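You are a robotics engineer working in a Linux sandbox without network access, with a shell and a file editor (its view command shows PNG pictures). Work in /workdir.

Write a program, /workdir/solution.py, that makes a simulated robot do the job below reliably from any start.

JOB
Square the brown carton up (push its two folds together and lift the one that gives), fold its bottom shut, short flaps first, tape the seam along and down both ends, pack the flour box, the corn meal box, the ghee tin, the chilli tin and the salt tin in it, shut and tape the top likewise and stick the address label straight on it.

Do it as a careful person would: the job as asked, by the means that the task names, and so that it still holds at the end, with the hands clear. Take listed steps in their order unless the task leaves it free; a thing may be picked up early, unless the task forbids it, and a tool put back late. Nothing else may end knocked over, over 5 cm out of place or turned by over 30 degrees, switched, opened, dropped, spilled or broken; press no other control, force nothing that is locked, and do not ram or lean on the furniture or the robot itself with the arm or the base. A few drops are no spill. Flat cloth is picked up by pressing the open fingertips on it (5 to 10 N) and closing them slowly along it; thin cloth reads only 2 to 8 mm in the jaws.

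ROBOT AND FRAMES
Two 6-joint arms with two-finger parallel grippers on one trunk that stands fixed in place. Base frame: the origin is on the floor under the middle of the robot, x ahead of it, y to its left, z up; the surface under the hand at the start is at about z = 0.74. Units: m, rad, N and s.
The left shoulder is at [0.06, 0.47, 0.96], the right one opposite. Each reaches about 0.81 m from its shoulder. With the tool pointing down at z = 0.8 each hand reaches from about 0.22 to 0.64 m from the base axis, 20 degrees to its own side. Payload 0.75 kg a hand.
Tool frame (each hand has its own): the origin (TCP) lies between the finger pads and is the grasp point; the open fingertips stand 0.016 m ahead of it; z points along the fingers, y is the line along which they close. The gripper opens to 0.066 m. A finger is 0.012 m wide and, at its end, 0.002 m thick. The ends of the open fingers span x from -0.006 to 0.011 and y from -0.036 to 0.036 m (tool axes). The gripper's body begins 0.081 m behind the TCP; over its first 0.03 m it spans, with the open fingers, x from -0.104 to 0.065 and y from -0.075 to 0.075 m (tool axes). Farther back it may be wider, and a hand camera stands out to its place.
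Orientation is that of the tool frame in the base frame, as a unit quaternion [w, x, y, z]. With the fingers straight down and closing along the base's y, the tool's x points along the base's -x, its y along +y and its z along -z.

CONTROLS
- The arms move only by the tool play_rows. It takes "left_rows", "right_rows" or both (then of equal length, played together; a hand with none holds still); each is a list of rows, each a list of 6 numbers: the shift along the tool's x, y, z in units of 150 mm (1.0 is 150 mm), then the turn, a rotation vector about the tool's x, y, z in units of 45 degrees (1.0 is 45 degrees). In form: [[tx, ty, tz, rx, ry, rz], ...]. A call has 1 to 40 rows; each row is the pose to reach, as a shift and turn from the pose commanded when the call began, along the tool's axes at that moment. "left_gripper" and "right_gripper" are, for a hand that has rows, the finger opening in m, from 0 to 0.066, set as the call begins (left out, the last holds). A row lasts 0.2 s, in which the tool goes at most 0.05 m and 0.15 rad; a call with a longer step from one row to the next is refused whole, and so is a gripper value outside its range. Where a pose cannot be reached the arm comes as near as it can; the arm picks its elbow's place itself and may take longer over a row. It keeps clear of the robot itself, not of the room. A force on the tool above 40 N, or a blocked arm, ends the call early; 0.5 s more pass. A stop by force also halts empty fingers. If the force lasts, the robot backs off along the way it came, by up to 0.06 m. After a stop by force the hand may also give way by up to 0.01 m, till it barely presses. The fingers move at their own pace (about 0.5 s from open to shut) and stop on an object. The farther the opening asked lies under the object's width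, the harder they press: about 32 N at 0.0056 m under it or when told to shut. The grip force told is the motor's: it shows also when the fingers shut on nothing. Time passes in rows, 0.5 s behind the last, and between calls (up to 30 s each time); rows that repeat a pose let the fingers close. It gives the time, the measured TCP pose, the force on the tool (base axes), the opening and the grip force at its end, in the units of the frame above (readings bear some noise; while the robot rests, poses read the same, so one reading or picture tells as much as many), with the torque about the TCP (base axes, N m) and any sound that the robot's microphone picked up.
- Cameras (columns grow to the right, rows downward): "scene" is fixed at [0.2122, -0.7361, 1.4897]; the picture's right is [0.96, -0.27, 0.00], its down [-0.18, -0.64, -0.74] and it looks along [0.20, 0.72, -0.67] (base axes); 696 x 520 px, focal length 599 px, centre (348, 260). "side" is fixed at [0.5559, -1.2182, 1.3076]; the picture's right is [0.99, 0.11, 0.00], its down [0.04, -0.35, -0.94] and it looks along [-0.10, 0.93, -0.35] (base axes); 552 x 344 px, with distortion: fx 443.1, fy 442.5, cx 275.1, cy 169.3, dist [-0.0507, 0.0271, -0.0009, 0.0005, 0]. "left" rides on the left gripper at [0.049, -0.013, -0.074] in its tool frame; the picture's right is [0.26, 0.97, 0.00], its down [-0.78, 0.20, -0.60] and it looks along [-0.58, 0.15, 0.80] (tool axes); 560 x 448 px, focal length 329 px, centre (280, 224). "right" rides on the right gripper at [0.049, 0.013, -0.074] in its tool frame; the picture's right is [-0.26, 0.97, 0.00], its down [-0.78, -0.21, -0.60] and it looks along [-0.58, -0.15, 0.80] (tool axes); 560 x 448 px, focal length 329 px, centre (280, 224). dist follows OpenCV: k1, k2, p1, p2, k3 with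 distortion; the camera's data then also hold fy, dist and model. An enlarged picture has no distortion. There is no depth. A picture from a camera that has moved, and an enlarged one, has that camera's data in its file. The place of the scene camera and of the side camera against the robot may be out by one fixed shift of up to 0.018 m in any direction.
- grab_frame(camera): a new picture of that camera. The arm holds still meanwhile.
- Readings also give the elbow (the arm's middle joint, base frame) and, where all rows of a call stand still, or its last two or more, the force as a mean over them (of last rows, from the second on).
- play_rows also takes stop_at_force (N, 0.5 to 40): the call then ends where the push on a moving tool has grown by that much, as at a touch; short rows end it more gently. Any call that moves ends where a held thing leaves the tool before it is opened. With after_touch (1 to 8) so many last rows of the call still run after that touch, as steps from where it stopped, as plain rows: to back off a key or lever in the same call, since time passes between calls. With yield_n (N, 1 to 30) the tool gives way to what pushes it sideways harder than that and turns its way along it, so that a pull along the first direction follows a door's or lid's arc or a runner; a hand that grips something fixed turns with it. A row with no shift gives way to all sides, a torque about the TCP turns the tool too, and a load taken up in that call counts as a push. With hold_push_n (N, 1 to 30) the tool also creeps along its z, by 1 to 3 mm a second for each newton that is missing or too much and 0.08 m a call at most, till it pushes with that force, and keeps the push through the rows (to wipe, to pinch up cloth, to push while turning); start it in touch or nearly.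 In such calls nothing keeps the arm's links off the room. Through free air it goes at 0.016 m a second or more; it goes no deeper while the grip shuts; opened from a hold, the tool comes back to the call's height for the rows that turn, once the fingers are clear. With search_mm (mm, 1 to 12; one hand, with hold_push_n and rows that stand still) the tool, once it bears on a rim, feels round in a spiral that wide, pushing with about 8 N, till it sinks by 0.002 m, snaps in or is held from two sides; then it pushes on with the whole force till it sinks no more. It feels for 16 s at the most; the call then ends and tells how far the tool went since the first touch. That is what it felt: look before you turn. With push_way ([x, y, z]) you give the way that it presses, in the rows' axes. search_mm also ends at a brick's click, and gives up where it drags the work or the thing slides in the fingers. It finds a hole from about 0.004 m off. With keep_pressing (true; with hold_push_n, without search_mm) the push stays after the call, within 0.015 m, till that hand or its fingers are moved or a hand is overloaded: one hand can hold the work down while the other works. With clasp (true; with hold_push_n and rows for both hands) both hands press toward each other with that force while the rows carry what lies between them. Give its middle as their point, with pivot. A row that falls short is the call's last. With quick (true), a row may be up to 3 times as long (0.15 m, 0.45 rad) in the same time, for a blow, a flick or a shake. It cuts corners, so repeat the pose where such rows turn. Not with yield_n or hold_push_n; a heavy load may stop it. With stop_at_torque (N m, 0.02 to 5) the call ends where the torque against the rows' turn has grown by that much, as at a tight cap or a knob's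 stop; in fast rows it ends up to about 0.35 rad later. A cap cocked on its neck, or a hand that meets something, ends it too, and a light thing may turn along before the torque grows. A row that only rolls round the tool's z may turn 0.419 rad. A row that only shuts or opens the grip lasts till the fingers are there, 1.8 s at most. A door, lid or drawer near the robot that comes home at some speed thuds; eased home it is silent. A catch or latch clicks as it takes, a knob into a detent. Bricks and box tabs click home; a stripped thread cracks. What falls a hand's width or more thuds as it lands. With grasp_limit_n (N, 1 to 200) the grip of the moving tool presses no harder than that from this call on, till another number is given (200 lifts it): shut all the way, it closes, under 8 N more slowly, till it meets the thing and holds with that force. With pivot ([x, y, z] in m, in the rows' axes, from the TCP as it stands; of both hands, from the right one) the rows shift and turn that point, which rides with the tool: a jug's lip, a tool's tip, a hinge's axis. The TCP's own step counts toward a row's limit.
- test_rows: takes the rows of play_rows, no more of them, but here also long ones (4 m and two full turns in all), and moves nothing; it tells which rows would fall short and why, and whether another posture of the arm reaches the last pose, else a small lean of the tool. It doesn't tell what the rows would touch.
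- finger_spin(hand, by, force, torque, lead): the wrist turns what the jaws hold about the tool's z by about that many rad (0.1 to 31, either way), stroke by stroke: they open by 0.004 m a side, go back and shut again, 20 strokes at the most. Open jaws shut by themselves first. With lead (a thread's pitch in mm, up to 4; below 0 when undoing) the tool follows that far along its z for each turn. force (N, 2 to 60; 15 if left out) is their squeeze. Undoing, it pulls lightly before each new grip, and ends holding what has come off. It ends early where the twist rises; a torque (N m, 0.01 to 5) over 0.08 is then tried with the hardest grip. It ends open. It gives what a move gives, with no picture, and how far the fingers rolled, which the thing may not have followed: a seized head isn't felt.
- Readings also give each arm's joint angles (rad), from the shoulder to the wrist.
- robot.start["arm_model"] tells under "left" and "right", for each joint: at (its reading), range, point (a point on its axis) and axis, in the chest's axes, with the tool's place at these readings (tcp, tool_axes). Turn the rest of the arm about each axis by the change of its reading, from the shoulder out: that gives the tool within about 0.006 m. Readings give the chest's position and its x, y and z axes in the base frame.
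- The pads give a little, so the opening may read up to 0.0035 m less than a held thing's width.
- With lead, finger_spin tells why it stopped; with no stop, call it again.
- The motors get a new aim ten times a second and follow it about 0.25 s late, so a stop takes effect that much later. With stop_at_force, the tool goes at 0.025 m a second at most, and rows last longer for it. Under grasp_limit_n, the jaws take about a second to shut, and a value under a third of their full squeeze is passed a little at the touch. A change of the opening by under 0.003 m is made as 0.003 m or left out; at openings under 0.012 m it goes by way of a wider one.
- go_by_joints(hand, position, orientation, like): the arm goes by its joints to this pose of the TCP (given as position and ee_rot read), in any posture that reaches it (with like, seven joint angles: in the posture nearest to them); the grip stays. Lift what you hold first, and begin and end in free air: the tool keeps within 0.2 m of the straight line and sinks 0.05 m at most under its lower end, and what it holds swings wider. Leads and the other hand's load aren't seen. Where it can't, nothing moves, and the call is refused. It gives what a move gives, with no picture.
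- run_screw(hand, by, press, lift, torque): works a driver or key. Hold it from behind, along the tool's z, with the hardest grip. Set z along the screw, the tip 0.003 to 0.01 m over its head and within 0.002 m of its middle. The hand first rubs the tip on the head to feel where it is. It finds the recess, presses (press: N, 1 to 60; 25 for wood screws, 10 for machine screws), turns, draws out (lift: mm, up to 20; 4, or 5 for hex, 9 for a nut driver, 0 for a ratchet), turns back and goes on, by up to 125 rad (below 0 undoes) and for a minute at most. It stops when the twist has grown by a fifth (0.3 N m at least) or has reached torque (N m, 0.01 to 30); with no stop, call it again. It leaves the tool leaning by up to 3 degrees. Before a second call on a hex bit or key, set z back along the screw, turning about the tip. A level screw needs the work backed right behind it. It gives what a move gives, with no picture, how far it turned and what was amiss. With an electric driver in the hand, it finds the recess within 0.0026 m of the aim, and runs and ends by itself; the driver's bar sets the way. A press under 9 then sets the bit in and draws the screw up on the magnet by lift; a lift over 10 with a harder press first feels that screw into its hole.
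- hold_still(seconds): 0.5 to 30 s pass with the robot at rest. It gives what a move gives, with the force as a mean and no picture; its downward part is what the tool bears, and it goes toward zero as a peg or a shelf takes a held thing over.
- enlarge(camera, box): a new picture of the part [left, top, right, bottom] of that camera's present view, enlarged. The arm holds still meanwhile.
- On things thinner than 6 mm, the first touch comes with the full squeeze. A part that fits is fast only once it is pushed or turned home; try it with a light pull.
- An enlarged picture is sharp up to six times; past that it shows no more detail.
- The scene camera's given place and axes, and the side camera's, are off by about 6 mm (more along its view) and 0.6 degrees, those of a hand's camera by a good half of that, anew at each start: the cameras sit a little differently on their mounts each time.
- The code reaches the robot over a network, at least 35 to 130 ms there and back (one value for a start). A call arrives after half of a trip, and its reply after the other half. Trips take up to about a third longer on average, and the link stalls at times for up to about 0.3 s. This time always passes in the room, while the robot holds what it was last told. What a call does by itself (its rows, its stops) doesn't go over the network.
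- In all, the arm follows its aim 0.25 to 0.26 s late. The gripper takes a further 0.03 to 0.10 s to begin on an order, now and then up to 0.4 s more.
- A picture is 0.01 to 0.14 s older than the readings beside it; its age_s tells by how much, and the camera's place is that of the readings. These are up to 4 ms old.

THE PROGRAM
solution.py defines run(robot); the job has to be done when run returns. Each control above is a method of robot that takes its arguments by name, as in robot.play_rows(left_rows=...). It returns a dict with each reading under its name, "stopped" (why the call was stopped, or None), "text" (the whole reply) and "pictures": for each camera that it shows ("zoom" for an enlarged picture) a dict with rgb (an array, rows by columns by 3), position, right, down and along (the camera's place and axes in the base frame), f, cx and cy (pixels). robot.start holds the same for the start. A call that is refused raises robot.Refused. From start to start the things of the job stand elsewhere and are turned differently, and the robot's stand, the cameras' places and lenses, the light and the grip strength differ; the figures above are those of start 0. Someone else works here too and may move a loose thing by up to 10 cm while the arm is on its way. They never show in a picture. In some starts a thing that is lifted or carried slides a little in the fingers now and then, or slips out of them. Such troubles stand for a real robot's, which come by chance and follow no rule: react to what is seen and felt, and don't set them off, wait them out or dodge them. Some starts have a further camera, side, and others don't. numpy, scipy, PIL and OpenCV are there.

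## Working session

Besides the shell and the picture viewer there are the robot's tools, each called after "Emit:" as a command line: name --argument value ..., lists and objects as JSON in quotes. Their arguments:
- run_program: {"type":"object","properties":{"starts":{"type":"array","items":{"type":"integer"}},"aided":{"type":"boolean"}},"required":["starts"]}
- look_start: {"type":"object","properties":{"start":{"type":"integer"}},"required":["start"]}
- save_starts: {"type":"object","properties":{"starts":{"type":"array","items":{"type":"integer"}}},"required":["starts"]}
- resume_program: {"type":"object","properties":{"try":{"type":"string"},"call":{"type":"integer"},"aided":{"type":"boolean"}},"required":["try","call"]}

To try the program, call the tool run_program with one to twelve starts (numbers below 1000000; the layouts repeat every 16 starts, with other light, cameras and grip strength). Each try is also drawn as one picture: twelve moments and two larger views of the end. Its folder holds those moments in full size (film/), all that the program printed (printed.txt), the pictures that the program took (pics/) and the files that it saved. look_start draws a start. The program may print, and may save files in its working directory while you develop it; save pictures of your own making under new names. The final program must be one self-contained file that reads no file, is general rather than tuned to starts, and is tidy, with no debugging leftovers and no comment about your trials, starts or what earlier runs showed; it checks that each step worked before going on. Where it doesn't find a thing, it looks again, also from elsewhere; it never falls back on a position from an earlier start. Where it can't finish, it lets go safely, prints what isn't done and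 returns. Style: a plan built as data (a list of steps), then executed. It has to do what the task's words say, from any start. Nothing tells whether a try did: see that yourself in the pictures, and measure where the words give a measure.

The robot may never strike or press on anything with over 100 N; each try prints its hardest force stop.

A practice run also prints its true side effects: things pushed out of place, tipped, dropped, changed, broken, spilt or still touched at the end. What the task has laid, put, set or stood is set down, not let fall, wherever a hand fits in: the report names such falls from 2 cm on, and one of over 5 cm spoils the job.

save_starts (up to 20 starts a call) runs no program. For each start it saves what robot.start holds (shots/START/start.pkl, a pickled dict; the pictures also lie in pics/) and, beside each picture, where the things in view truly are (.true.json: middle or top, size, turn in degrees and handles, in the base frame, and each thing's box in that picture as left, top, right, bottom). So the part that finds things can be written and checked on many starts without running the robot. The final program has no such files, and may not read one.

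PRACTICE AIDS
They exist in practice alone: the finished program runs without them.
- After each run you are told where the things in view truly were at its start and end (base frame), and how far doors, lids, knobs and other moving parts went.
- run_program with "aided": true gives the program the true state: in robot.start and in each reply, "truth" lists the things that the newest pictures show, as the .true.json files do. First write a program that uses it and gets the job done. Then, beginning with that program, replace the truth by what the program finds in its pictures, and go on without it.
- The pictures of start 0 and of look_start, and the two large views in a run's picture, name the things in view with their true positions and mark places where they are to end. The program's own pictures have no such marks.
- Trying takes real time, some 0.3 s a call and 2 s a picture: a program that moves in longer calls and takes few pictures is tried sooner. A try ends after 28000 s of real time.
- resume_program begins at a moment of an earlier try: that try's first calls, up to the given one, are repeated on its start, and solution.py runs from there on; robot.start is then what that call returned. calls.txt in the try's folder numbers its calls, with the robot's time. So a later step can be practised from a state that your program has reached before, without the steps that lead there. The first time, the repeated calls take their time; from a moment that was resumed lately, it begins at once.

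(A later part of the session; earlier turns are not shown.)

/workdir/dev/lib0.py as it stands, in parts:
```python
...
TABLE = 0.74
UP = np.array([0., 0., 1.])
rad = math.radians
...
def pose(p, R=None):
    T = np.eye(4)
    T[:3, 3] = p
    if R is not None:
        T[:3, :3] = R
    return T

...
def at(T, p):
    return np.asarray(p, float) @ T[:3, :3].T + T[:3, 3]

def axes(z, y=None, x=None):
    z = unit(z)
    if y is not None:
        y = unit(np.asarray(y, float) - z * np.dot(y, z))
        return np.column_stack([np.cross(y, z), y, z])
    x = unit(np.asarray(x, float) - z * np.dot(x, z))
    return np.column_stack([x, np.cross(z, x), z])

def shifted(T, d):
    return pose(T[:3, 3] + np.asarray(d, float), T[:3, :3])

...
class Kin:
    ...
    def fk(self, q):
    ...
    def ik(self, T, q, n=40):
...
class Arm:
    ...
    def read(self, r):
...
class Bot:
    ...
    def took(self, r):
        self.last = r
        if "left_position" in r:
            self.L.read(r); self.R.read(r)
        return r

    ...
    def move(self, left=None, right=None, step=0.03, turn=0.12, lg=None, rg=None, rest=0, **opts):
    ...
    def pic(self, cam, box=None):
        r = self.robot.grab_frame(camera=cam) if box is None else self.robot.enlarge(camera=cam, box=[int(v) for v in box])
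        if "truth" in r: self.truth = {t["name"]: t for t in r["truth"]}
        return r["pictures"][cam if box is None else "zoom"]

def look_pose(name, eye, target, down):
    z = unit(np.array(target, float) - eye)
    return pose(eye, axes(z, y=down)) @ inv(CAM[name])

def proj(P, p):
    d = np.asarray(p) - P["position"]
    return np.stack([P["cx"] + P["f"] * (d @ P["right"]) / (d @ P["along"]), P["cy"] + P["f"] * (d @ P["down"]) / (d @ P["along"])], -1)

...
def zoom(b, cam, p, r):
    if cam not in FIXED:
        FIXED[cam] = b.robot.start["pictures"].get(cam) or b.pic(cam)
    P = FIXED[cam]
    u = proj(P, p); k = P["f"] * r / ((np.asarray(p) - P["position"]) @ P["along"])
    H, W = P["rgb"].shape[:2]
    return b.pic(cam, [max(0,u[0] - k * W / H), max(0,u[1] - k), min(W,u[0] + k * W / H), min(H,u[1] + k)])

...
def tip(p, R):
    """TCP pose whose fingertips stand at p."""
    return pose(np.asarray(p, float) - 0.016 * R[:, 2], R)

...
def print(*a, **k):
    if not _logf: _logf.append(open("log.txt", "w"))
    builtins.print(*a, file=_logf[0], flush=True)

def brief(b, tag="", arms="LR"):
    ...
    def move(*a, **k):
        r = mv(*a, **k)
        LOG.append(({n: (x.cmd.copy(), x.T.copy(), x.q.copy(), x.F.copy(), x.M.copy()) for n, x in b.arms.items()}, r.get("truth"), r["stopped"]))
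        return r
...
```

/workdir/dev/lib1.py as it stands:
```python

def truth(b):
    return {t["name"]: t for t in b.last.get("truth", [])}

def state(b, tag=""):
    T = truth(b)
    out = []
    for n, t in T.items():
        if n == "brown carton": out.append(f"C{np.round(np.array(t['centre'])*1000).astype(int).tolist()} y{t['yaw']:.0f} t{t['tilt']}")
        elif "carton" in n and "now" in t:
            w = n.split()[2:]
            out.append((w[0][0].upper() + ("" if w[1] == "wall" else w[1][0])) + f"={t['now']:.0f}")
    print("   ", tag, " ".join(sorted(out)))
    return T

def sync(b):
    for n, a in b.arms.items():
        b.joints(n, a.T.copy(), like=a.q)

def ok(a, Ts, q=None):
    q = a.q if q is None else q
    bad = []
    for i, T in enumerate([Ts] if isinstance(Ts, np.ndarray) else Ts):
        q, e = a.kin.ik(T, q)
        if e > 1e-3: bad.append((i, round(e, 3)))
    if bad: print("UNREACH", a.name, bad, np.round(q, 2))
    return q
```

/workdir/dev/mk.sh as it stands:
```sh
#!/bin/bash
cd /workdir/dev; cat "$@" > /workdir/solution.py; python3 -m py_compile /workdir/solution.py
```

```bash
cd /workdir/dev; cat > e7.py <<'E'
def wall(b):
    T = truth(b); w = [T[n]["now"] for n in ("brown carton left wall", "brown carton right wall") if n in T]
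    return w[0] if w else None

def trial(b, kind, tl, tr, zr, d, pics=False):
    c = truth(b)["brown carton"]; o = np.array(c["centre"]); o[2] = TABLE; yaw = rad(c["yaw"])
    ex = np.array([math.cos(yaw), math.sin(yaw), 0]); ey = np.cross(UP, ex)
    RL = axes(-UP * math.cos(rad(tl)) + ex * math.sin(rad(tl)), x=-ex if kind == "wide" else -ey)
    RR = axes(-UP * math.cos(rad(tr)) - ex * math.sin(rad(tr)), x=ex)
    zl = -0.002
    L = lambda d, z=zl: tip(o + (-0.105 - 0.006 + d) * ex + z * UP, RL)
    R = lambda d, z=zr: tip(o + (0.255 + 0.006 - d) * ex + z * UP, RR)
    b.move(left=[L(-0.012, 0.04), L(-0.012)], right=[R(-0.012, 0.04), R(-0.012)], lg=0.04 if kind == "wide" else 0, rg=0.04, step=0.015)
    b.move(left=L(d), right=R(d), step=0.006)
    h = lambda a: (at(a.T, [0, 0, 0.016])[2] - TABLE) * 1000
    e = lambda a: (a.T[:3, 3] - a.cmd[:3, 3]) @ ex * 1000
    s = f"{kind} tl{tl} tr{tr} zr{zr} d{d} zs={h(b.L):.0f},{h(b.R):.0f} t{truth(b)['brown carton']['tilt']}"
    if pics:
        b.pic("left", [180, 20, 430, 220]); b.pic("right", [130, 20, 380, 220]); b.pic("scene")
    for z in (0.03, 0.05):
        b.move(right=R(d + 0.15 - math.sqrt(0.15 ** 2 - z * z), z), step=0.007)
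        s += f" | h={h(b.R):.0f} e={e(b.L):.0f},{e(b.R):.0f} th={wall(b)} tilt={truth(b)['brown carton']['tilt']} F={np.linalg.norm(b.L.F):.0f} {(b.last['stopped'] or '')[:20]}"
        if wall(b) > 6 or b.last["stopped"]: break
    b.move(left=L(0.005), right=R(0.005, 0.01), step=0.01)
    b.move(left=[L(-0.012), L(-0.012, 0.04)], right=[R(-0.012, 0.01), R(-0.012, 0.04)], step=0.015)
    T = truth(b)
    print(s, "rest", wall(b), T["brown carton"]["centre"][:2], T["brown carton"]["yaw"])

def main(b):
    sync(b)
    trial(b, "wide", 14, 24, .003, .026, True)
    trial(b, "wide", 14, 8, .003, .026, True)
    trial(b, "thin", 30, 8, .003, .026, True)
    trial(b, "thin", 30, 24, .003, .026)
    trial(b, "wide", 22, 8, .003, .026)
    trial(b, "wide", 14, 24, .007, .026)
    trial(b, "wide", 14, 24, -.001, .026)
    trial(b, "wide", 14, 15, .003, .026)
    trial(b, "wide", 5, 24, .003, .026)
E
./mk.sh lib0.py lib1.py e7.py
```

```text
(no output)
```

Emit:
run_program --starts '[8]' --aided true

```text
start 8: the program ran to its end; ended at 97 s after 65 calls; force stops 3, the hardest at 40 N; side effects: none; picture: runs/014_start8/film.png
truly, at the start (base frame, m): brown carton middle [0.438, 0.176, 0.742], turned -90.0 degrees; flour box middle [0.456, 0.448, 0.761], turned -35.0 degrees; brown carton inside top [0.394, 0.176, 0.818], turned -90.0 degrees; corn meal box middle [0.575, 0.519, 0.761], turned 24.0 degrees; ghee tin middle [0.298, 0.356, 0.761], turned -72.0 degrees; chilli tin middle [0.446, 0.635, 0.758], turned -171.0 degrees; salt tin middle [0.28, 0.47, 0.758], turned 159.0 degrees; address label middle [0.438, -0.37, 0.815], turned -64.0 degrees; brown carton back bottom flap middle [0.35, 0.026, 0.751], turned to 0.0 degrees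 (shut 90.0, open 0.0); brown carton right bottom flap middle [0.354, -0.004, 0.744], turned to -0.0 degrees (shut 90.0, open 0.0); brown carton front bottom flap middle [0.349, 0.176, 0.742], turned to 0.0 degrees (shut 90.0, open 0.0); brown carton back wall middle [0.439, 0.026, 0.751], turned to 178.0 degrees (shut 90.0, open 0.0); brown carton left bottom flap middle [0.353, 0.206, 0.748], turned to 0.0 degrees (shut 90.0, open 0.0); brown carton right wall middle [0.439, -0.004, 0.744], turned to 2.0 degrees (shut 90.0, open 0.0); brown carton left wall middle [0.438, 0.206, 0.748], turned to 2.0 degrees (shut 90.0, open 0.0); brown carton back top flap middle [0.527, 0.026, 0.751], turned to 0.0 degrees (shut 90.0, open 0.0)
truly, at the end (base frame, m): brown carton middle [0.477, 0.188, 0.742], turned -97.0 degrees; flour box middle [0.456, 0.448, 0.761], turned -35.0 degrees; brown carton inside top [0.433, 0.194, 0.818], turned -97.0 degrees; corn meal box middle [0.575, 0.519, 0.761], turned 24.0 degrees; ghee tin middle [0.298, 0.356, 0.761], turned -72.0 degrees; chilli tin middle [0.446, 0.635, 0.758], turned -171.0 degrees; salt tin middle [0.28, 0.47, 0.758], turned 159.0 degrees; address label middle [0.438, -0.37, 0.815], turned -64.0 degrees; brown carton left wall middle [0.481, 0.218, 0.748], turned to 2.0 degrees (shut 90.0, open 0.0); brown carton right wall middle [0.455, 0.01, 0.744], turned to 2.0 degrees (shut 90.0, open 0.0); brown carton left bottom flap middle [0.397, 0.229, 0.748], turned to 0.1 degrees (shut 90.0, open 0.0); red tape gun middle [0.506, -0.183, 0.769], turned -1.0 degrees; brown carton right bottom flap middle [0.37, 0.021, 0.744], turned to 0.2 degrees (shut 90.0, open 0.0); brown carton back wall middle [0.458, 0.04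, 0.751], turned to 178.0 degrees (shut 90.0, open 0.0); brown carton left top flap middle [0.566, 0.207, 0.748], turned to 0.1 degrees (shut 90.0, open 0.0); brown carton front bottom flap middle [0.389, 0.2, 0.742], turned to 0.1 degrees (shut 90.0, open 0.0)
truly, parts that move: brown carton back bottom flap turns from 90 (shut) to 0 (open) degrees: 0 at the start, 0 to 0.1 on the way, 0.1 at the end; brown carton right bottom flap turns from 90 (shut) to 0 (open) degrees: -0 at the start, -0 to 0.3 on the way, 0.2 at the end; brown carton front bottom flap turns from 90 (shut) to 0 (open) degrees: 0 at the start, 0 to 0.1 on the way, 0.1 at the end; brown carton back wall turns from 90 (shut) to 0 (open) degrees: 178 at the start, 176.9 to 178 on the way, 178 at the end; brown carton left bottom flap turns from 90 (shut) to 0 (open) degrees: 0 at the start, 0 to 0.1 on the way, 0.1 at the end; brown carton right wall turns from 90 (shut) to 0 (open) degrees: 2 at the start, 2 to 3.1 on the way, 2 at the end; brown carton left wall turns from 90 (shut) to 0 (open) degrees: 2 at the start, 2 to 3.1 on the way, 2 at the end; brown carton back top flap turns from 90 (shut) to 0 (open) degrees: 0 at the start, 0 to 0.1 on the way, 0.1 at the end
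```

```bash
cd /workdir; dev/lg;  python3 dev/mont.py l -c 3 -s 0.8 'pics/*zoom.png'
```

```text
wide tl14 tr24 zr0.003 d0.026 zs=5,4 t0 | h=31 e=0,3 th=2.0 tilt=0 F=4  | h=35 e=0,7 th=2.0 tilt=0 F=4  rest 2.0 [0.438, 0.176] -90.0
wide tl14 tr8 zr0.003 d0.026 zs=5,1 t1 | h=15 e=-4,14 th=2.0 tilt=2 F=4  | h=38 e=-4,4 th=2.0 tilt=0 F=4  rest 2.0 [0.44, 0.18] -90.0
thin tl30 tr8 zr0.003 d0.026 zs=3,5 t1 | h=12 e=-29,23 th=2.0 tilt=1 F=31  | h=32 e=-29,27 th=2.0 tilt=4 F=33  rest 2.0 [0.445, 0.184] -92.0
thin tl30 tr24 zr0.003 d0.026 zs=4,11 t1 | h=19 e=-25,3 th=2.0 tilt=1 F=27  | h=39 e=-22,4 th=2.0 tilt=1 F=22  rest 2.0 [0.452, 0.181] -94.0
wide tl22 tr8 zr0.003 d0.026 zs=7,6 t1 | h=16 e=-2,6 th=2.0 tilt=0 F=1  | h=35 e=-2,5 th=2.0 tilt=0 F=2  rest 2.0 [0.457, 0.165] -95.0
wide tl14 tr24 zr0.007 d0.026 zs=5,12 t1 | h=18 e=-28,4 th=2.0 tilt=0 F=23  | h=37 e=-26,4 th=2.0 tilt=0 F=21  rest 2.0 [0.459, 0.168] -95.0
wide tl14 tr24 zr-0.001 d0.026 zs=4,3 t0 | h=12 e=-31,18 th=2.0 tilt=1 F=38  | h=31 e=-31,22 th=3.0 tilt=4 F=36  rest 2.0 [0.461, 0.176] -95.0
wide tl14 tr15 zr0.003 d0.026 zs=5,4 t1 | h=12 e=-32,18 th=2.0 tilt=1 F=26  | h=28 e=-32,22 th=3.1 tilt=3 F=24  rest 2.0 [0.463, 0.184] -96.0
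wide tl5 tr24 zr0.003 d0.026 zs=1,6 t0 | h=10 e=-30,20 th=2.0 tilt=1 F=23  | h=27 e=-30,24 th=2.0 tilt=3 F=23  rest 2.0 [0.477, 0.188] -97.0
/workdir/runs/014_start8 6 (716, 1344, 3)
```

View /tmp/m.png

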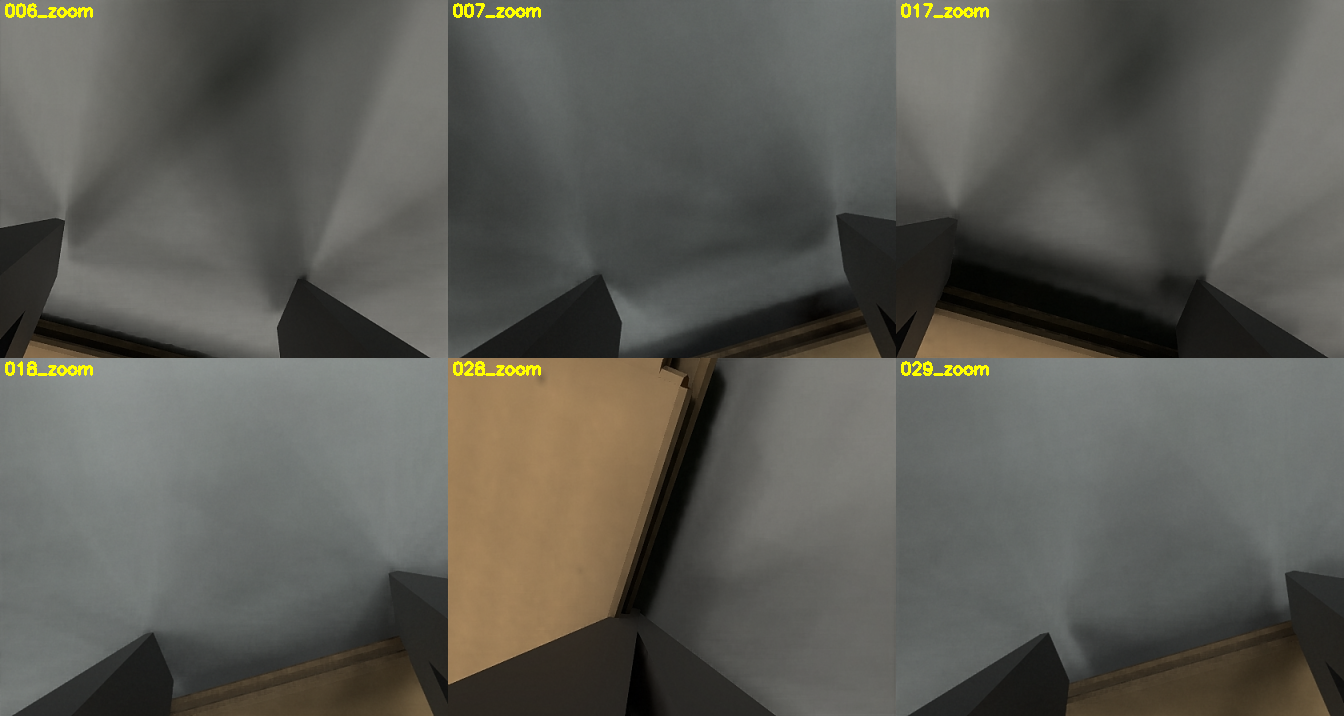

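```bash
cd /workdir/dev; cat >> lib1.py <<'E'

KP = np.array([65., 300, 300, 30, 80, 13])
def lean(a, T, f, point=None):
    """The pose to command so that the tool, held at T, pushes with the force f."""
    q, _ = a.kin.ik(T, a.q)
    F, pts, axs = a.kin.fk(q)
    p = at(T, [0, 0, 0.016]) if point is None else point
    dq = (np.cross(axs, p - pts) @ np.asarray(f, float)) / KP
    G = a.kin.fk(q + dq)[0]
    return pose(T[:3, 3] + G[:3, 3] - F[:3, 3], G[:3, :3] @ F[:3, :3].T @ T[:3, :3])
def tips(a):
    return at(a.T, [0, 0, 0.016])
def mm(v):
    return np.round(np.asarray(v) * 1000).astype(int).tolist()
E
cat > e7.py <<'E'
def wall(b):
    T = truth(b); w = [T[n]["now"] for n in ("brown carton left wall", "brown carton right wall") if n in T]
    return w[0] if w else None

def trial(b, kind, tl, tr, zl, zr, f):
    c = truth(b)["brown carton"]; o = np.array(c["centre"]); o[2] = TABLE; yaw = rad(c["yaw"])
    ex = np.array([math.cos(yaw), math.sin(yaw), 0]); ey = np.cross(UP, ex)
    RL = axes(-UP * math.cos(rad(tl)) + ex * math.sin(rad(tl)), x=-ex if kind == "wide" else -ey)
    RR = axes(-UP * math.cos(rad(tr)) - ex * math.sin(rad(tr)), x=ex)
    L = lambda d, z=zl: tip(o + (-0.105 - 0.009 + d) * ex + z * UP, RL)
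    R = lambda d, z=zr: tip(o + (0.255 + 0.009 - d) * ex + z * UP, RR)
    b.move(left=[L(-0.012, 0.04), L(-0.012)], right=[R(-0.012, 0.04), R(-0.012)], lg=0.04 if kind == "wide" else 0, rg=0.04, step=0.015)
    b.move(left=[L(0), lean(b.L, L(0), f * ex)], right=[R(0), lean(b.R, R(0), -f * ex)], step=0.008)
    e = lambda a, T: mm(a.p - T[:3, 3])
    s = f"{kind} tl{tl} tr{tr} z{zl},{zr} f{f} eL{e(b.L, L(0))} eR{e(b.R, R(0))} t{truth(b)['brown carton']['tilt']} F={np.linalg.norm(b.L.F):.0f},{np.linalg.norm(b.R.F):.0f}"
    for z in (0.03, 0.05):
        if b.last["stopped"]: s += " STOP"; break
        T = R(0.15 - math.sqrt(0.15 ** 2 - z * z), z)
        b.move(right=lean(b.R, T, -f * ex), step=0.007)
        s += f" | h={(tips(b.R)[2]-TABLE)*1000:.0f} th={wall(b)} tilt={truth(b)['brown carton']['tilt']} F={np.linalg.norm(b.L.F):.0f}"
        if wall(b) > 8: break
    b.move(left=L(0), right=R(0, 0.01), step=0.01)
    b.move(left=[L(-0.012), L(-0.012, 0.04)], right=[R(-0.012, 0.01), R(-0.012, 0.04)], step=0.015)
    T = truth(b)
    print(s, "rest", wall(b), T["brown carton"]["centre"][:2], T["brown carton"]["yaw"])

def main(b):
    sync(b)
    trial(b, "wide", 14, 15, .003, .003, 10)
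    trial(b, "wide", 14, 15, .003, .003, 15)
    trial(b, "wide", 14, 8, .003, .003, 15)
    trial(b, "wide", 14, 24, .003, .002, 15)
    trial(b, "thin", 30, 8, .002, .003, 15)
    trial(b, "thin", 22, 15, .002, .003, 15)
    trial(b, "wide", 5, 15, .003, .003, 15)
    trial(b, "wide", 20, 15, .003, .003, 15)
    trial(b, "wide", 14, 15, .003, .003, 20)
E
./mk.sh lib0.py lib1.py e7.py
```

```text
(no output)
```

Emit:
run_program --starts '[8]' --aided true

```text
start 8: the program ran to its end; ended at 104 s after 56 calls; force stops 0; side effects: none; picture: runs/015_start8/film.png
truly, at the start (base frame, m): brown carton middle [0.438, 0.176, 0.742], turned -90.0 degrees; flour box middle [0.456, 0.448, 0.761], turned -35.0 degrees; brown carton inside top [0.394, 0.176, 0.818], turned -90.0 degrees; corn meal box middle [0.575, 0.519, 0.761], turned 24.0 degrees; ghee tin middle [0.298, 0.356, 0.761], turned -72.0 degrees; chilli tin middle [0.446, 0.635, 0.758], turned -171.0 degrees; salt tin middle [0.28, 0.47, 0.758], turned 159.0 degrees; address label middle [0.438, -0.37, 0.815], turned -64.0 degrees; brown carton back bottom flap middle [0.35, 0.026, 0.751], turned to 0.0 degrees (shut 90.0, open 0.0); brown carton right bottom flap middle [0.354, -0.004, 0.744], turned to -0.0 degrees (shut 90.0, open 0.0); brown carton front bottom flap middle [0.349, 0.176, 0.742], turned to 0.0 degrees (shut 90.0, open 0.0); brown carton back wall middle [0.439, 0.026, 0.751], turned to 178.0 degrees (shut 90.0, open 0.0); brown carton left bottom flap middle [0.353, 0.206, 0.748], turned to 0.0 degrees (shut 90.0, open 0.0); brown carton right wall middle [0.439, -0.004, 0.744], turned to 2.0 degrees (shut 90.0, open 0.0); brown carton left wall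 middle [0.438, 0.206, 0.748], turned to 2.0 degrees (shut 90.0, open 0.0); brown carton back top flap middle [0.527, 0.026, 0.751], turned to 0.0 degrees (shut 90.0, open 0.0)
truly, at the end (base frame, m): brown carton middle [0.368, 0.223, 0.742], turned -137.0 degrees; flour box middle [0.456, 0.448, 0.761], turned -35.0 degrees; brown carton inside top [0.338, 0.256, 0.818], turned -137.0 degrees; corn meal box middle [0.575, 0.519, 0.761], turned 24.0 degrees; ghee tin middle [0.285, 0.373, 0.761], turned -57.0 degrees; chilli tin middle [0.446, 0.635, 0.758], turned -171.0 degrees; salt tin middle [0.28, 0.47, 0.758], turned 159.0 degrees; address label middle [0.438, -0.37, 0.815], turned -64.0 degrees; brown carton right top flap middle [0.296, 0.038, 0.745], turned to 0.4 degrees (shut 90.0, open 0.0); brown carton right wall middle [0.237, 0.1, 0.744], turned to 2.0 degrees (shut 90.0, open 0.0); brown carton back top flap middle [0.32, 0.056, 0.751], turned to -0.1 degrees (shut 90.0, open 0.0); brown carton left wall middle [0.39, 0.244, 0.748], turned to 2.0 degrees (shut 90.0, open 0.0); brown carton back wall middle [0.259, 0.12, 0.751], turned to 178.0 degrees (shut 90.0, open 0.0); brown carton left bottom flap middle [0.332, 0.306, 0.748], turned to 0.1 degrees (shut 90.0, open 0.0); brown carton left top flap middle [0.449, 0.182, 0.748], turned to 0.1 degrees (shut 90.0, open 0.0); brown carton front bottom flap middle [0.307, 0.288, 0.742], turned to 0.3 degrees (shut 90.0, open 0.0)
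truly, parts that move: brown carton back bottom flap turns from 90 (shut) to 0 (open) degrees: 0 at the start, 0 to 0.4 on the way, 0.4 at the end; brown carton right bottom flap turns from 90 (shut) to 0 (open) degrees: -0 at the start, -0.1 to -0 on the way, 0 at the end; brown carton front bottom flap turns from 90 (shut) to 0 (open) degrees: 0 at the start, 0 to 0.3 on the way, 0.3 at the end; brown carton back wall turns from 90 (shut) to 0 (open) degrees: 178 at the start, 171.8 to 178 on the way, 178 at the end; brown carton left bottom flap turns from 90 (shut) to 0 (open) degrees: 0 at the start, 0 to 0.1 on the way, 0.1 at the end; brown carton right wall turns from 90 (shut) to 0 (open) degrees: 2 at the start, 2 to 8.2 on the way, 2 at the end; brown carton left wall turns from 90 (shut) to 0 (open) degrees: 2 at the start, 2 to 8.3 on the way, 2 at the end; brown carton back top flap turns from 90 (shut) to 0 (open) degrees: 0 at the start, -0.1 to 0 on the way, -0.1 at the end
```

```bash
cd /workdir; dev/lg
```

```text
wide tl14 tr15 z0.003,0.003 f10 eL[-1, 5, 2] eR[-16, 16, -1] t0 F=25,17 | h=8 th=2.0 tilt=1 F=24 | h=27 th=2.0 tilt=4 F=28 rest 2.0 [0.441, 0.185] -92.0
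wide tl14 tr15 z0.003,0.003 f15 eL[-1, 6, 2] eR[-21, 19, 0] t0 F=30,24 | h=6 th=2.0 tilt=1 F=27 | h=25 th=2.1 tilt=4 F=27 rest 2.0 [0.447, 0.194] -93.0
wide tl14 tr8 z0.003,0.003 f15 eL[-1, 4, 2] eR[-15, 14, -1] t0 F=27,15 | h=6 th=2.0 tilt=1 F=27 | h=25 th=2.0 tilt=4 F=27 rest 2.0 [0.452, 0.202] -95.0
wide tl14 tr24 z0.003,0.002 f15 eL[-1, -1, 2] eR[-8, 10, 2] t0 F=26,17 | h=8 th=2.0 tilt=0 F=26 | h=24 th=2.0 tilt=3 F=27 rest 2.0 [0.453, 0.204] -97.0
thin tl30 tr8 z0.002,0.003 f15 eL[-2, -3, 2] eR[-11, 7, -2] t0 F=20,21 | h=5 th=2.0 tilt=1 F=19 | h=21 th=2.0 tilt=3 F=18 rest 2.0 [0.455, 0.222] -98.0
thin tl22 tr15 z0.002,0.003 f15 eL[-5, -13, 1] eR[0, -3, -1] t0 F=18,28 | h=4 th=2.5 tilt=0 F=17 | h=19 th=8.3 tilt=0 F=17 rest 2.0 [0.456, 0.239] -100.0
wide tl5 tr15 z0.003,0.003 f15 eL[-15, -46, 0] eR[-28, 27, 2] t0 F=5,13 | h=15 th=2.0 tilt=0 F=7 | h=34 th=2.0 tilt=0 F=7 rest 2.0 [0.368, 0.223] -137.0
wide tl20 tr15 z0.003,0.003 f15 eL[-20, -32, 28] eR[109, -13, 41] t0 F=7,15 | h=55 th=2.0 tilt=0 F=5 | h=73 th=2.0 tilt=0 F=3 rest 2.0 [0.368, 0.223] -137.0
wide tl14 tr15 z0.003,0.003 f20 eL[-29, -45, 25] eR[123, -12, 45] t0 F=12,14 | h=60 th=2.0 tilt=0 F=12 | h=78 th=2.0 tilt=0 F=10 rest 2.0 [0.368, 0.223] -137.0
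```

```bash
cd /workdir/dev; python3 - <<'E'
s=open('e7.py').read()
a=s.index("    b.move(left=[L(0), lean"); c=s.index("    b.move(left=L(0), right=R(0, 0.01)")
s=s[:a]+'''    b.move(left=[L(0), lean(b.L, L(0), 0.7 * f * ex)], right=[R(0), lean(b.R, R(0), -0.7 * f * ex)], step=0.008)
    d = 0
    for i in range(2):
        d = -(b.R.p - R(0)[:3, 3]) @ ex
        b.move(right=lean(b.R, R(d), -f * ex), step=0.008)
    e = lambda a, T: mm(a.p - T[:3, 3])
    s = f"{kind} tl{tl} tr{tr} z{zl},{zr} f{f} eL{e(b.L, L(0))} d{d*1000:.0f} eR{e(b.R, R(d))} t{truth(b)['brown carton']['tilt']} F={np.linalg.norm(b.L.F):.0f},{np.linalg.norm(b.R.F):.0f}"
    for z in (0.03, 0.05):
        if b.last["stopped"]: s += " STOP"; break
        T = R(d + 0.15 - math.sqrt(0.15 ** 2 - z * z), z)
        b.move(right=lean(b.R, T, -f * ex), step=0.007)
        s += f" | h={(tips(b.R)[2]-TABLE)*1000:.0f} th={wall(b)} tilt={truth(b)['brown carton']['tilt']} F={np.linalg.norm(b.L.F):.0f}"
        if wall(b) > 8: break
'''+s[c:]
s=s[:s.index("def main")]+'''def main(b):
    sync(b)
    trial(b, "thin", 22, 15, .002, .003, 15)
    trial(b, "wide", 14, 15, .004, .003, 15)
    trial(b, "thin", 22, 8, .002, .003, 15)
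    trial(b, "thin", 22, 24, .002, .002, 15)
    trial(b, "thin", 30, 15, .002, .003, 15)
    trial(b, "thin", 15, 15, .002, .003, 15)
    trial(b, "wide", 14, 24, .004, .003, 15)
    trial(b, "thin", 22, 15, .002, .003, 10)
'''
open('e7.py','w').write(s)
E
./mk.sh lib0.py lib1.py e7.py
```

```text
(no output)
```

Emit:
run_program --starts '[8]' --aided true

```text
start 8: the program ran to its end; ended at 125 s after 66 calls; force stops 1, the hardest at 40 N; side effects: none; picture: runs/016_start8/film.png
truly, at the start (base frame, m): brown carton middle [0.438, 0.176, 0.742], turned -90.0 degrees; flour box middle [0.456, 0.448, 0.761], turned -35.0 degrees; brown carton inside top [0.394, 0.176, 0.818], turned -90.0 degrees; corn meal box middle [0.575, 0.519, 0.761], turned 24.0 degrees; ghee tin middle [0.298, 0.356, 0.761], turned -72.0 degrees; chilli tin middle [0.446, 0.635, 0.758], turned -171.0 degrees; salt tin middle [0.28, 0.47, 0.758], turned 159.0 degrees; address label middle [0.438, -0.37, 0.815], turned -64.0 degrees; brown carton back bottom flap middle [0.35, 0.026, 0.751], turned to 0.0 degrees (shut 90.0, open 0.0); brown carton right bottom flap middle [0.354, -0.004, 0.744], turned to -0.0 degrees (shut 90.0, open 0.0); brown carton front bottom flap middle [0.349, 0.176, 0.742], turned to 0.0 degrees (shut 90.0, open 0.0); brown carton back wall middle [0.439, 0.026, 0.751], turned to 178.0 degrees (shut 90.0, open 0.0); brown carton left bottom flap middle [0.353, 0.206, 0.748], turned to 0.0 degrees (shut 90.0, open 0.0); brown carton right wall middle [0.439, -0.004, 0.744], turned to 2.0 degrees (shut 90.0, open 0.0); brown carton left wall middle [0.438, 0.206, 0.748], turned to 2.0 degrees (shut 90.0, open 0.0); brown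 carton back top flap middle [0.527, 0.026, 0.751], turned to 0.0 degrees (shut 90.0, open 0.0)
truly, at the end (base frame, m): brown carton middle [0.457, 0.202, 0.742], turned -86.0 degrees; flour box middle [0.452, 0.453, 0.761], turned -38.0 degrees; brown carton inside top [0.413, 0.199, 0.818], turned -86.0 degrees; corn meal box middle [0.575, 0.519, 0.761], turned 24.0 degrees; ghee tin middle [0.298, 0.356, 0.761], turned -72.0 degrees; chilli tin middle [0.446, 0.635, 0.758], turned -171.0 degrees; salt tin middle [0.28, 0.47, 0.758], turned 159.0 degrees; address label middle [0.438, -0.37, 0.815], turned -64.0 degrees; red tape gun middle [0.507, -0.192, 0.769], turned -1.0 degrees; brown carton left wall middle [0.455, 0.232, 0.748], turned to 2.0 degrees (shut 90.0, open 0.0); brown carton left bottom flap middle [0.37, 0.226, 0.748], turned to 0.2 degrees (shut 90.0, open 0.0); brown carton right wall middle [0.47, 0.022, 0.744], turned to 2.0 degrees (shut 90.0, open 0.0); brown carton left top flap middle [0.54, 0.238, 0.748], turned to 0.2 degrees (shut 90.0, open 0.0); brown carton right top flap middle [0.555, 0.028, 0.744], turned to -0.0 degrees (shut 90.0, open 0.0); brown carton front bottom flap middle [0.369, 0.196, 0.742], turned to 0.0 degrees (shut 90.0, open 0.0); brown carton right bottom flap middle [0.385, 0.016, 0.744], turned to -0.0 degrees (shut 90.0, open 0.0)
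truly, parts that move: brown carton back bottom flap turns from 90 (shut) to 0 (open) degrees: 0 at the start, 0 to 0.2 on the way, 0.2 at the end; brown carton right bottom flap turns from 90 (shut) to 0 (open) degrees: -0 at the start, -0 to 0.1 on the way, -0 at the end; brown carton front bottom flap turns from 90 (shut) to 0 (open) degrees: 0 at the start, 0 to 0 on the way, 0 at the end; brown carton back wall turns from 90 (shut) to 0 (open) degrees: 178 at the start, 167.6 to 178 on the way, 178 at the end; brown carton left bottom flap turns from 90 (shut) to 0 (open) degrees: 0 at the start, 0 to 0.2 on the way, 0.2 at the end; brown carton right wall turns from 90 (shut) to 0 (open) degrees: 2 at the start, 2 to 12.4 on the way, 2 at the end; brown carton left wall turns from 90 (shut) to 0 (open) degrees: 2 at the start, 2 to 12.4 on the way, 2 at the end; brown carton back top flap turns from 90 (shut) to 0 (open) degrees: 0 at the start, 0 to 0.2 on the way, 0 at the end
```

```bash
cd /workdir; dev/lg
```

```text
thin tl22 tr15 z0.002,0.003 f15 eL[4, 15, 1] d11 eR[-12, 15, 5] t1 F=9,23 | h=18 th=2.0 tilt=2 F=9 | h=38 th=2.0 tilt=6 F=10 rest 2.0 [0.444, 0.197] -94.0
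wide tl14 tr15 z0.004,0.003 f15 eL[4, 22, 1] d28 eR[-4, 5, 4] t0 F=14,32 | h=25 th=2.0 tilt=0 F=4 | h=44 th=2.0 tilt=0 F=4 rest 2.0 [0.458, 0.196] -91.0
thin tl22 tr8 z0.002,0.003 f15 eL[6, 28, 1] d33 eR[-4, 5, 5] t0 F=15,38 | h=16 th=4.8 tilt=0 F=15 | h=33 th=11.4 tilt=0 F=16 rest 2.0 [0.468, 0.224] -93.0
thin tl22 tr24 z0.002,0.002 f15 eL[-4, -4, 3] d58 eR[-40, 43, 16] t0 F=6,22 | h=24 th=2.0 tilt=0 F=7 | h=44 th=2.0 tilt=0 F=6 rest 2.0 [0.462, 0.188] -89.0
thin tl30 tr15 z0.002,0.003 f15 eL[5, 27, 2] d33 eR[-3, 3, 4] t0 F=16,37 | h=11 th=3.1 tilt=0 F=16 | h=35 th=12.4 tilt=0 F=15 rest 2.0 [0.465, 0.232] -94.0
thin tl15 tr15 z0.002,0.003 f15 eL[-3, -3, 2] d61 eR[-41, 43, 14] t0 F=6,26 | h=32 th=2.0 tilt=0 F=6 | h=52 th=2.0 tilt=0 F=5 rest 2.0 [0.458, 0.205] -90.0
wide tl14 tr24 z0.004,0.003 f15 eL[-4, -2, 2] d66 eR[-43, 45, 15] t0 F=8,21 | h=24 th=2.0 tilt=0 F=6 | h=44 th=2.0 tilt=0 F=6 rest 2.0 [0.451, 0.174] -83.0
thin tl22 tr15 z0.002,0.003 f10 eL[5, 22, 1] d30 eR[0, 2, 4] t0 F=12,29 | h=11 th=2.0 tilt=0 F=14 | h=31 th=2.0 tilt=4 F=12 rest 2.0 [0.457, 0.202] -86.0
```

```bash
cd /workdir/dev; cat > e6.py <<'E'
def wall(b):
    T = truth(b); w = [T[n]["now"] for n in ("brown carton left wall", "brown carton right wall") if n in T]
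    return w[0] if w else None

def frame(b):
    c = truth(b)["brown carton"]; o = np.array(c["centre"]); o[2] = TABLE; yaw = rad(c["yaw"])
    ex = np.array([math.cos(yaw), math.sin(yaw), 0])
    return o, ex, np.cross(UP, ex)

def tilted(t, toward, x):
    return axes(-UP * math.cos(rad(t)) + toward * math.sin(rad(t)), x=x)

def open_up(b):
    o, ex, ey = frame(b)
    L = lambda d, z=0.002: tip(o + (-0.107 + d) * ex + z * UP, tilted(26, ex, -ey))
    def R(th, d, z=0.0):
        a = rad(th)
        return tip(o + (0.105 + 0.15 * math.cos(a) + 0.006 - d) * ex + (z + 0.15 * math.sin(a)) * UP, tilted(np.interp(th, [25, 70], [9, 30]), -ex, ex))
    b.move(left=[L(-0.012, 0.06)], right=[R(0, -0.014, 0.06)], lg=0, rg=0.04)
    b.move(left=L(-0.012), right=R(0, -0.014, 0.0), step=0.012)
    b.move(left=[L(0), lean(b.L, L(0), 12 * ex)], right=[R(0, 0), lean(b.R, R(0, 0), -9 * ex)], step=0.008)
    print("eL", mm(b.L.p - L(0)[:3, 3]), "eR", mm(b.R.p - R(0, 0)[:3, 3])); brief(b, "push")
    for th, f, d in ((8, 14, 0.012), (16, 16, 0.018), (24, 14, 0.016), (32, 8, 0.010), (45, 4, 0.005), (58, 2, 0), (72, 2, 0)):
        b.move(left=lean(b.L, L(0), min(f, 12) * ex), right=lean(b.R, R(th, d, np.interp(th, [25, 70], [0, -0.012])), -f * ex), step=0.007)
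        print(th, "wall", wall(b), "tilt", truth(b)["brown carton"]["tilt"], "tips", mm(tips(b.L) - o), mm(tips(b.R) - o), "D", mm(np.linalg.norm(tips(b.L) - tips(b.R))), "F", round(np.linalg.norm(b.L.F)), round(np.linalg.norm(b.R.F)), b.last["stopped"])
    b.move(right=[R(th, -0.004, -0.01) for th in (60, 45, 30, 20)] + [R(20, -0.02, 0), R(20, -0.02, 0.1)], left=L(-0.005), step=0.012); state(b)

def square(b):
    o, ex, ey = frame(b); th0 = wall(b)
    w = 0.05
    shift = lambda th: 0.15 * (math.cos(rad(th0)) - math.cos(rad(min(th, 90)))) * 0.95
    def left(th, d, z=0.003):
        return tip(o + (shift(th) - 0.107 + d) * ex + z * UP, tilted(np.clip(th - 45, 26, 45), ex, -ey))
    def right(th, d, lift=0.0):
        t = np.interp(th, [20, 60], [28, 36]); a = rad(th)
        E = o + (0.105 + shift(th)) * ex + 0.004 * UP + (0.153 - d) * (math.cos(a) * ex + math.sin(a) * UP)
        low = E - w * math.sin(rad(t)) * (UP + ex / math.tan(max(a, rad(90 - t)))) * np.interp(th, [20, 60], [0.7, 1])
        return tip(low + w / 2 * (math.sin(rad(t)) * UP - math.cos(rad(t)) * ex) + lift * UP, tilted(t, -ex, -ey))
    b.move(right=[right(th0, -0.03, 0.08), right(th0, -0.03)], left=left(th0, 0), rg=w, step=0.015)
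    b.move(right=right(th0, 0.005), left=left(th0, 0.005), step=0.008); brief(b, "V"); state(b)
    zoom(b, "scene", o + 0.12 * ex + 0.05 * UP, 0.2)
    for ths in (np.linspace(th0, 55, 4)[1:], [65, 78, 90]):
        b.move(left=[left(th, 0.008) for th in ths], right=[right(th, 0.008) for th in ths], step=0.008); brief(b, f"th{ths[-1]}"); state(b)
    zoom(b, "scene", o + 0.12 * ex + 0.05 * UP, 0.2)
    b.move(left=[shifted(b.L.cmd, -0.03 * ex + 0.04 * UP), shifted(b.L.cmd, -0.12 * ex + 0.16 * UP)]); brief(b, "left off"); state(b)
    for top in (115, 130, 140):
        b.move(right=[right(th, 0.008) for th in np.linspace(90, top, 5)], step=0.008); brief(b, f"th{top}", "R"); state(b)
        b.move(right=[right(th, 0.0) for th in np.linspace(top, 90, 5)], step=0.008); brief(b, f"back", "R"); state(b)
        b.move(right=[right(75, -0.01)], step=0.008); state(b, "free")
    b.move(right=b.R.cmd @ pose([0, 0, -0.07]), step=0.01); brief(b, "off", "R"); state(b)
    zoom(b, "scene", o + 0.12 * ex + 0.05 * UP, 0.2)
    b.took(b.robot.hold_still(seconds=10)); state(b)

def main(b):
    sync(b)
    open_up(b)
    if wall(b) > 10: square(b)
E
./mk.sh lib0.py lib1.py e6.py
```

```text
(no output)
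```

Emit:
run_program --starts '[8]' --aided true

```text
start 8: the program ran to its end; ended at 28 s after 13 calls; force stops 0; side effects: none; picture: runs/017_start8/film.png
truly, at the start (base frame, m): brown carton middle [0.438, 0.176, 0.742], turned -90.0 degrees; flour box middle [0.456, 0.448, 0.761], turned -35.0 degrees; brown carton inside top [0.394, 0.176, 0.818], turned -90.0 degrees; corn meal box middle [0.575, 0.519, 0.761], turned 24.0 degrees; ghee tin middle [0.298, 0.356, 0.761], turned -72.0 degrees; chilli tin middle [0.446, 0.635, 0.758], turned -171.0 degrees; salt tin middle [0.28, 0.47, 0.758], turned 159.0 degrees; address label middle [0.438, -0.37, 0.815], turned -64.0 degrees; brown carton back bottom flap middle [0.35, 0.026, 0.751], turned to 0.0 degrees (shut 90.0, open 0.0); brown carton right bottom flap middle [0.354, -0.004, 0.744], turned to -0.0 degrees (shut 90.0, open 0.0); brown carton front bottom flap middle [0.349, 0.176, 0.742], turned to 0.0 degrees (shut 90.0, open 0.0); brown carton back wall middle [0.439, 0.026, 0.751], turned to 178.0 degrees (shut 90.0, open 0.0); brown carton left bottom flap middle [0.353, 0.206, 0.748], turned to 0.0 degrees (shut 90.0, open 0.0); brown carton right wall middle [0.439, -0.004, 0.744], turned to 2.0 degrees (shut 90.0, open 0.0); brown carton left wall middle [0.438, 0.206, 0.748], turned to 2.0 degrees (shut 90.0, open 0.0); brown carton back top flap middle [0.527, 0.026, 0.751], turned to 0.0 degrees (shut 90.0, open 0.0)
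truly, at the end (base frame, m): brown carton middle [0.436, 0.146, 0.742], turned -86.0 degrees; flour box middle [0.456, 0.448, 0.761], turned -35.0 degrees; brown carton inside top [0.392, 0.143, 0.818], turned -86.0 degrees; corn meal box middle [0.575, 0.519, 0.761], turned 24.0 degrees; ghee tin middle [0.298, 0.356, 0.761], turned -72.0 degrees; chilli tin middle [0.446, 0.635, 0.758], turned -171.0 degrees; salt tin middle [0.28, 0.47, 0.758], turned 159.0 degrees; address label middle [0.438, -0.37, 0.815], turned -64.0 degrees; brown carton left wall middle [0.435, 0.176, 0.748], turned to 2.0 degrees (shut 90.0, open 0.0); brown carton left top flap middle [0.519, 0.181, 0.748], turned to 0.0 degrees (shut 90.0, open 0.0); brown carton left bottom flap middle [0.35, 0.171, 0.748], turned to 0.0 degrees (shut 90.0, open 0.0); brown carton front top flap middle [0.525, 0.152, 0.742], turned to 0.3 degrees (shut 90.0, open 0.0); brown carton front bottom flap middle [0.348, 0.141, 0.742], turned to 0.0 degrees (shut 90.0, open 0.0); brown carton right wall middle [0.448, -0.034, 0.744], turned to 2.0 degrees (shut 90.0, open 0.0); brown carton back wall middle [0.446, -0.004, 0.751], turned to 178.0 degrees (shut 90.0, open 0.0); brown carton right bottom flap middle [0.363, -0.039, 0.744], turned to -0.1 degrees (shut 90.0, open 0.0)
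truly, parts that move: brown carton back bottom flap turns from 90 (shut) to 0 (open) degrees: 0 at the start, 0 to 0.1 on the way, 0.1 at the end; brown carton right bottom flap turns from 90 (shut) to 0 (open) degrees: -0 at the start, -0.1 to -0 on the way, -0.1 at the end; brown carton front bottom flap turns from 90 (shut) to 0 (open) degrees: 0 at the start, 0 to 0 on the way, 0 at the end; brown carton back wall turns from 90 (shut) to 0 (open) degrees: 178 at the start, 178 to 178 on the way, 178 at the end; brown carton left bottom flap turns from 90 (shut) to 0 (open) degrees: 0 at the start, 0 to 0 on the way, 0 at the end; brown carton right wall turns from 90 (shut) to 0 (open) degrees: 2 at the start, 2 to 2 on the way, 2 at the end; brown carton left wall turns from 90 (shut) to 0 (open) degrees: 2 at the start, 2 to 2 on the way, 2 at the end; brown carton back top flap turns from 90 (shut) to 0 (open) degrees: 0 at the start, 0 to 0.1 on the way, 0.1 at the end
```

```bash
cd /workdir; dev/lg; python3 dev/mont.py l -c 3 -s 0.8
```

```text
eL [-4, -3, 2] eR [4, -4, 2]
push L p=[434 288 758] e=[8 29 -3] F=[-7 15 11] g=0.0 R p=[442 -92 757] e=[24 -32 -4] F=[ 0 -14 10] g=39.7 
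8 wall 2.0 tilt 1 tips [-3, 106, 4] [2, -263, 8] D 368 F 21 37 None
16 wall 2.0 tilt 0 tips [0, 110, 4] [6, -258, 20] D 368 F 2 12 stopped in row 5 (right hand): the arm was blocked; the commanded pose is now the measured one
24 wall 2.0 tilt 0 tips [-14, 77, 5] [-41, -192, 53] D 275 F 5 8 None
32 wall 2.0 tilt 0 tips [-10, 84, 5] [-23, -203, 72] D 295 F 5 23 None
45 wall 2.0 tilt 0 tips [-5, 95, 4] [-13, -201, 92] D 308 F 5 21 None
58 wall 2.0 tilt 0 tips [-4, 97, 4] [-10, -187, 105] D 302 F 2 13 None
72 wall 2.0 tilt 0 tips [-4, 97, 4] [-7, -155, 133] D 283 F 3 18 None
     B=178 C[436, 146, 742] y-86 t0 Fb=0 Ft=0 L=2 Lb=0 Lt=0 R=2 Rb=-0Traceback (most recent call last):
  File "/workdir/dev/mont.py", line 27, in <module>
    H, W = max(i.shape[0] for i in ims), max(i.shape[1] for i in ims)
           ~~~^^^^^^^^^^^^^^^^^^^^^^^^^
ValueError: max() iterable argument is empty
```

View /tmp/m.png

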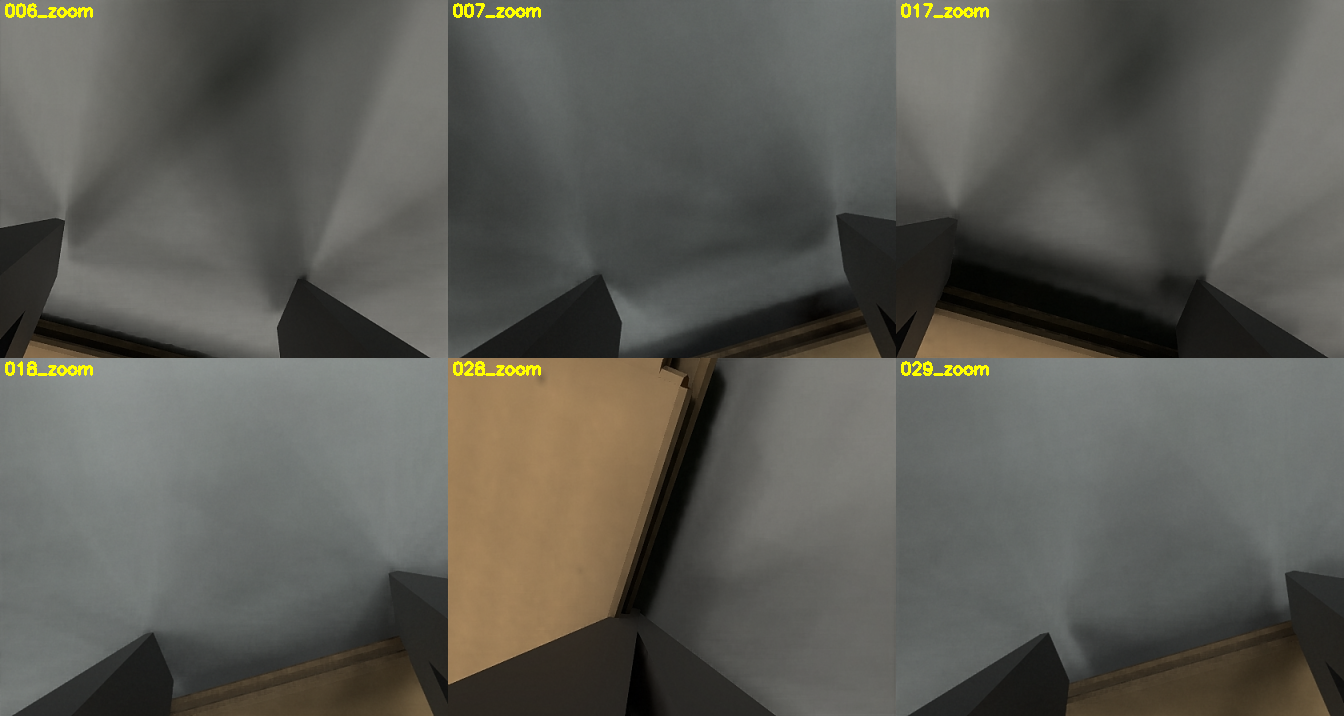

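```bash
cd /workdir/dev; cat > e8.py <<'E'
def main(b):
    sync(b)
    o = np.array([0.438, 0.176, TABLE])
    for name, p, eye in (("left", [0.388, 0.281, 0.744], [0.37, 0.30, 0.90]), ("left", [0.33, 0.281, 0.744], [0.22, 0.31, 0.87]),
                         ("right", [0.388, -0.079, 0.749], [0.37, -0.10, 0.90]), ("right", [0.33, -0.079, 0.749], [0.22, -0.11, 0.87])):
        T = look_pose(name, np.array(eye), p, [1, 0, 0.3])
        b.move(**{name: T})
        P = b.pic(name); u = proj(P, p)
        b.pic(name, [u[0] - 70, u[1] - 56, u[0] + 70, u[1] + 56])
        b.move(**{name: shifted(T, [0, 0.1 if name == "left" else -0.1, 0.1])})
E
./mk.sh lib0.py lib1.py e8.py
```

```text
(no output)
```

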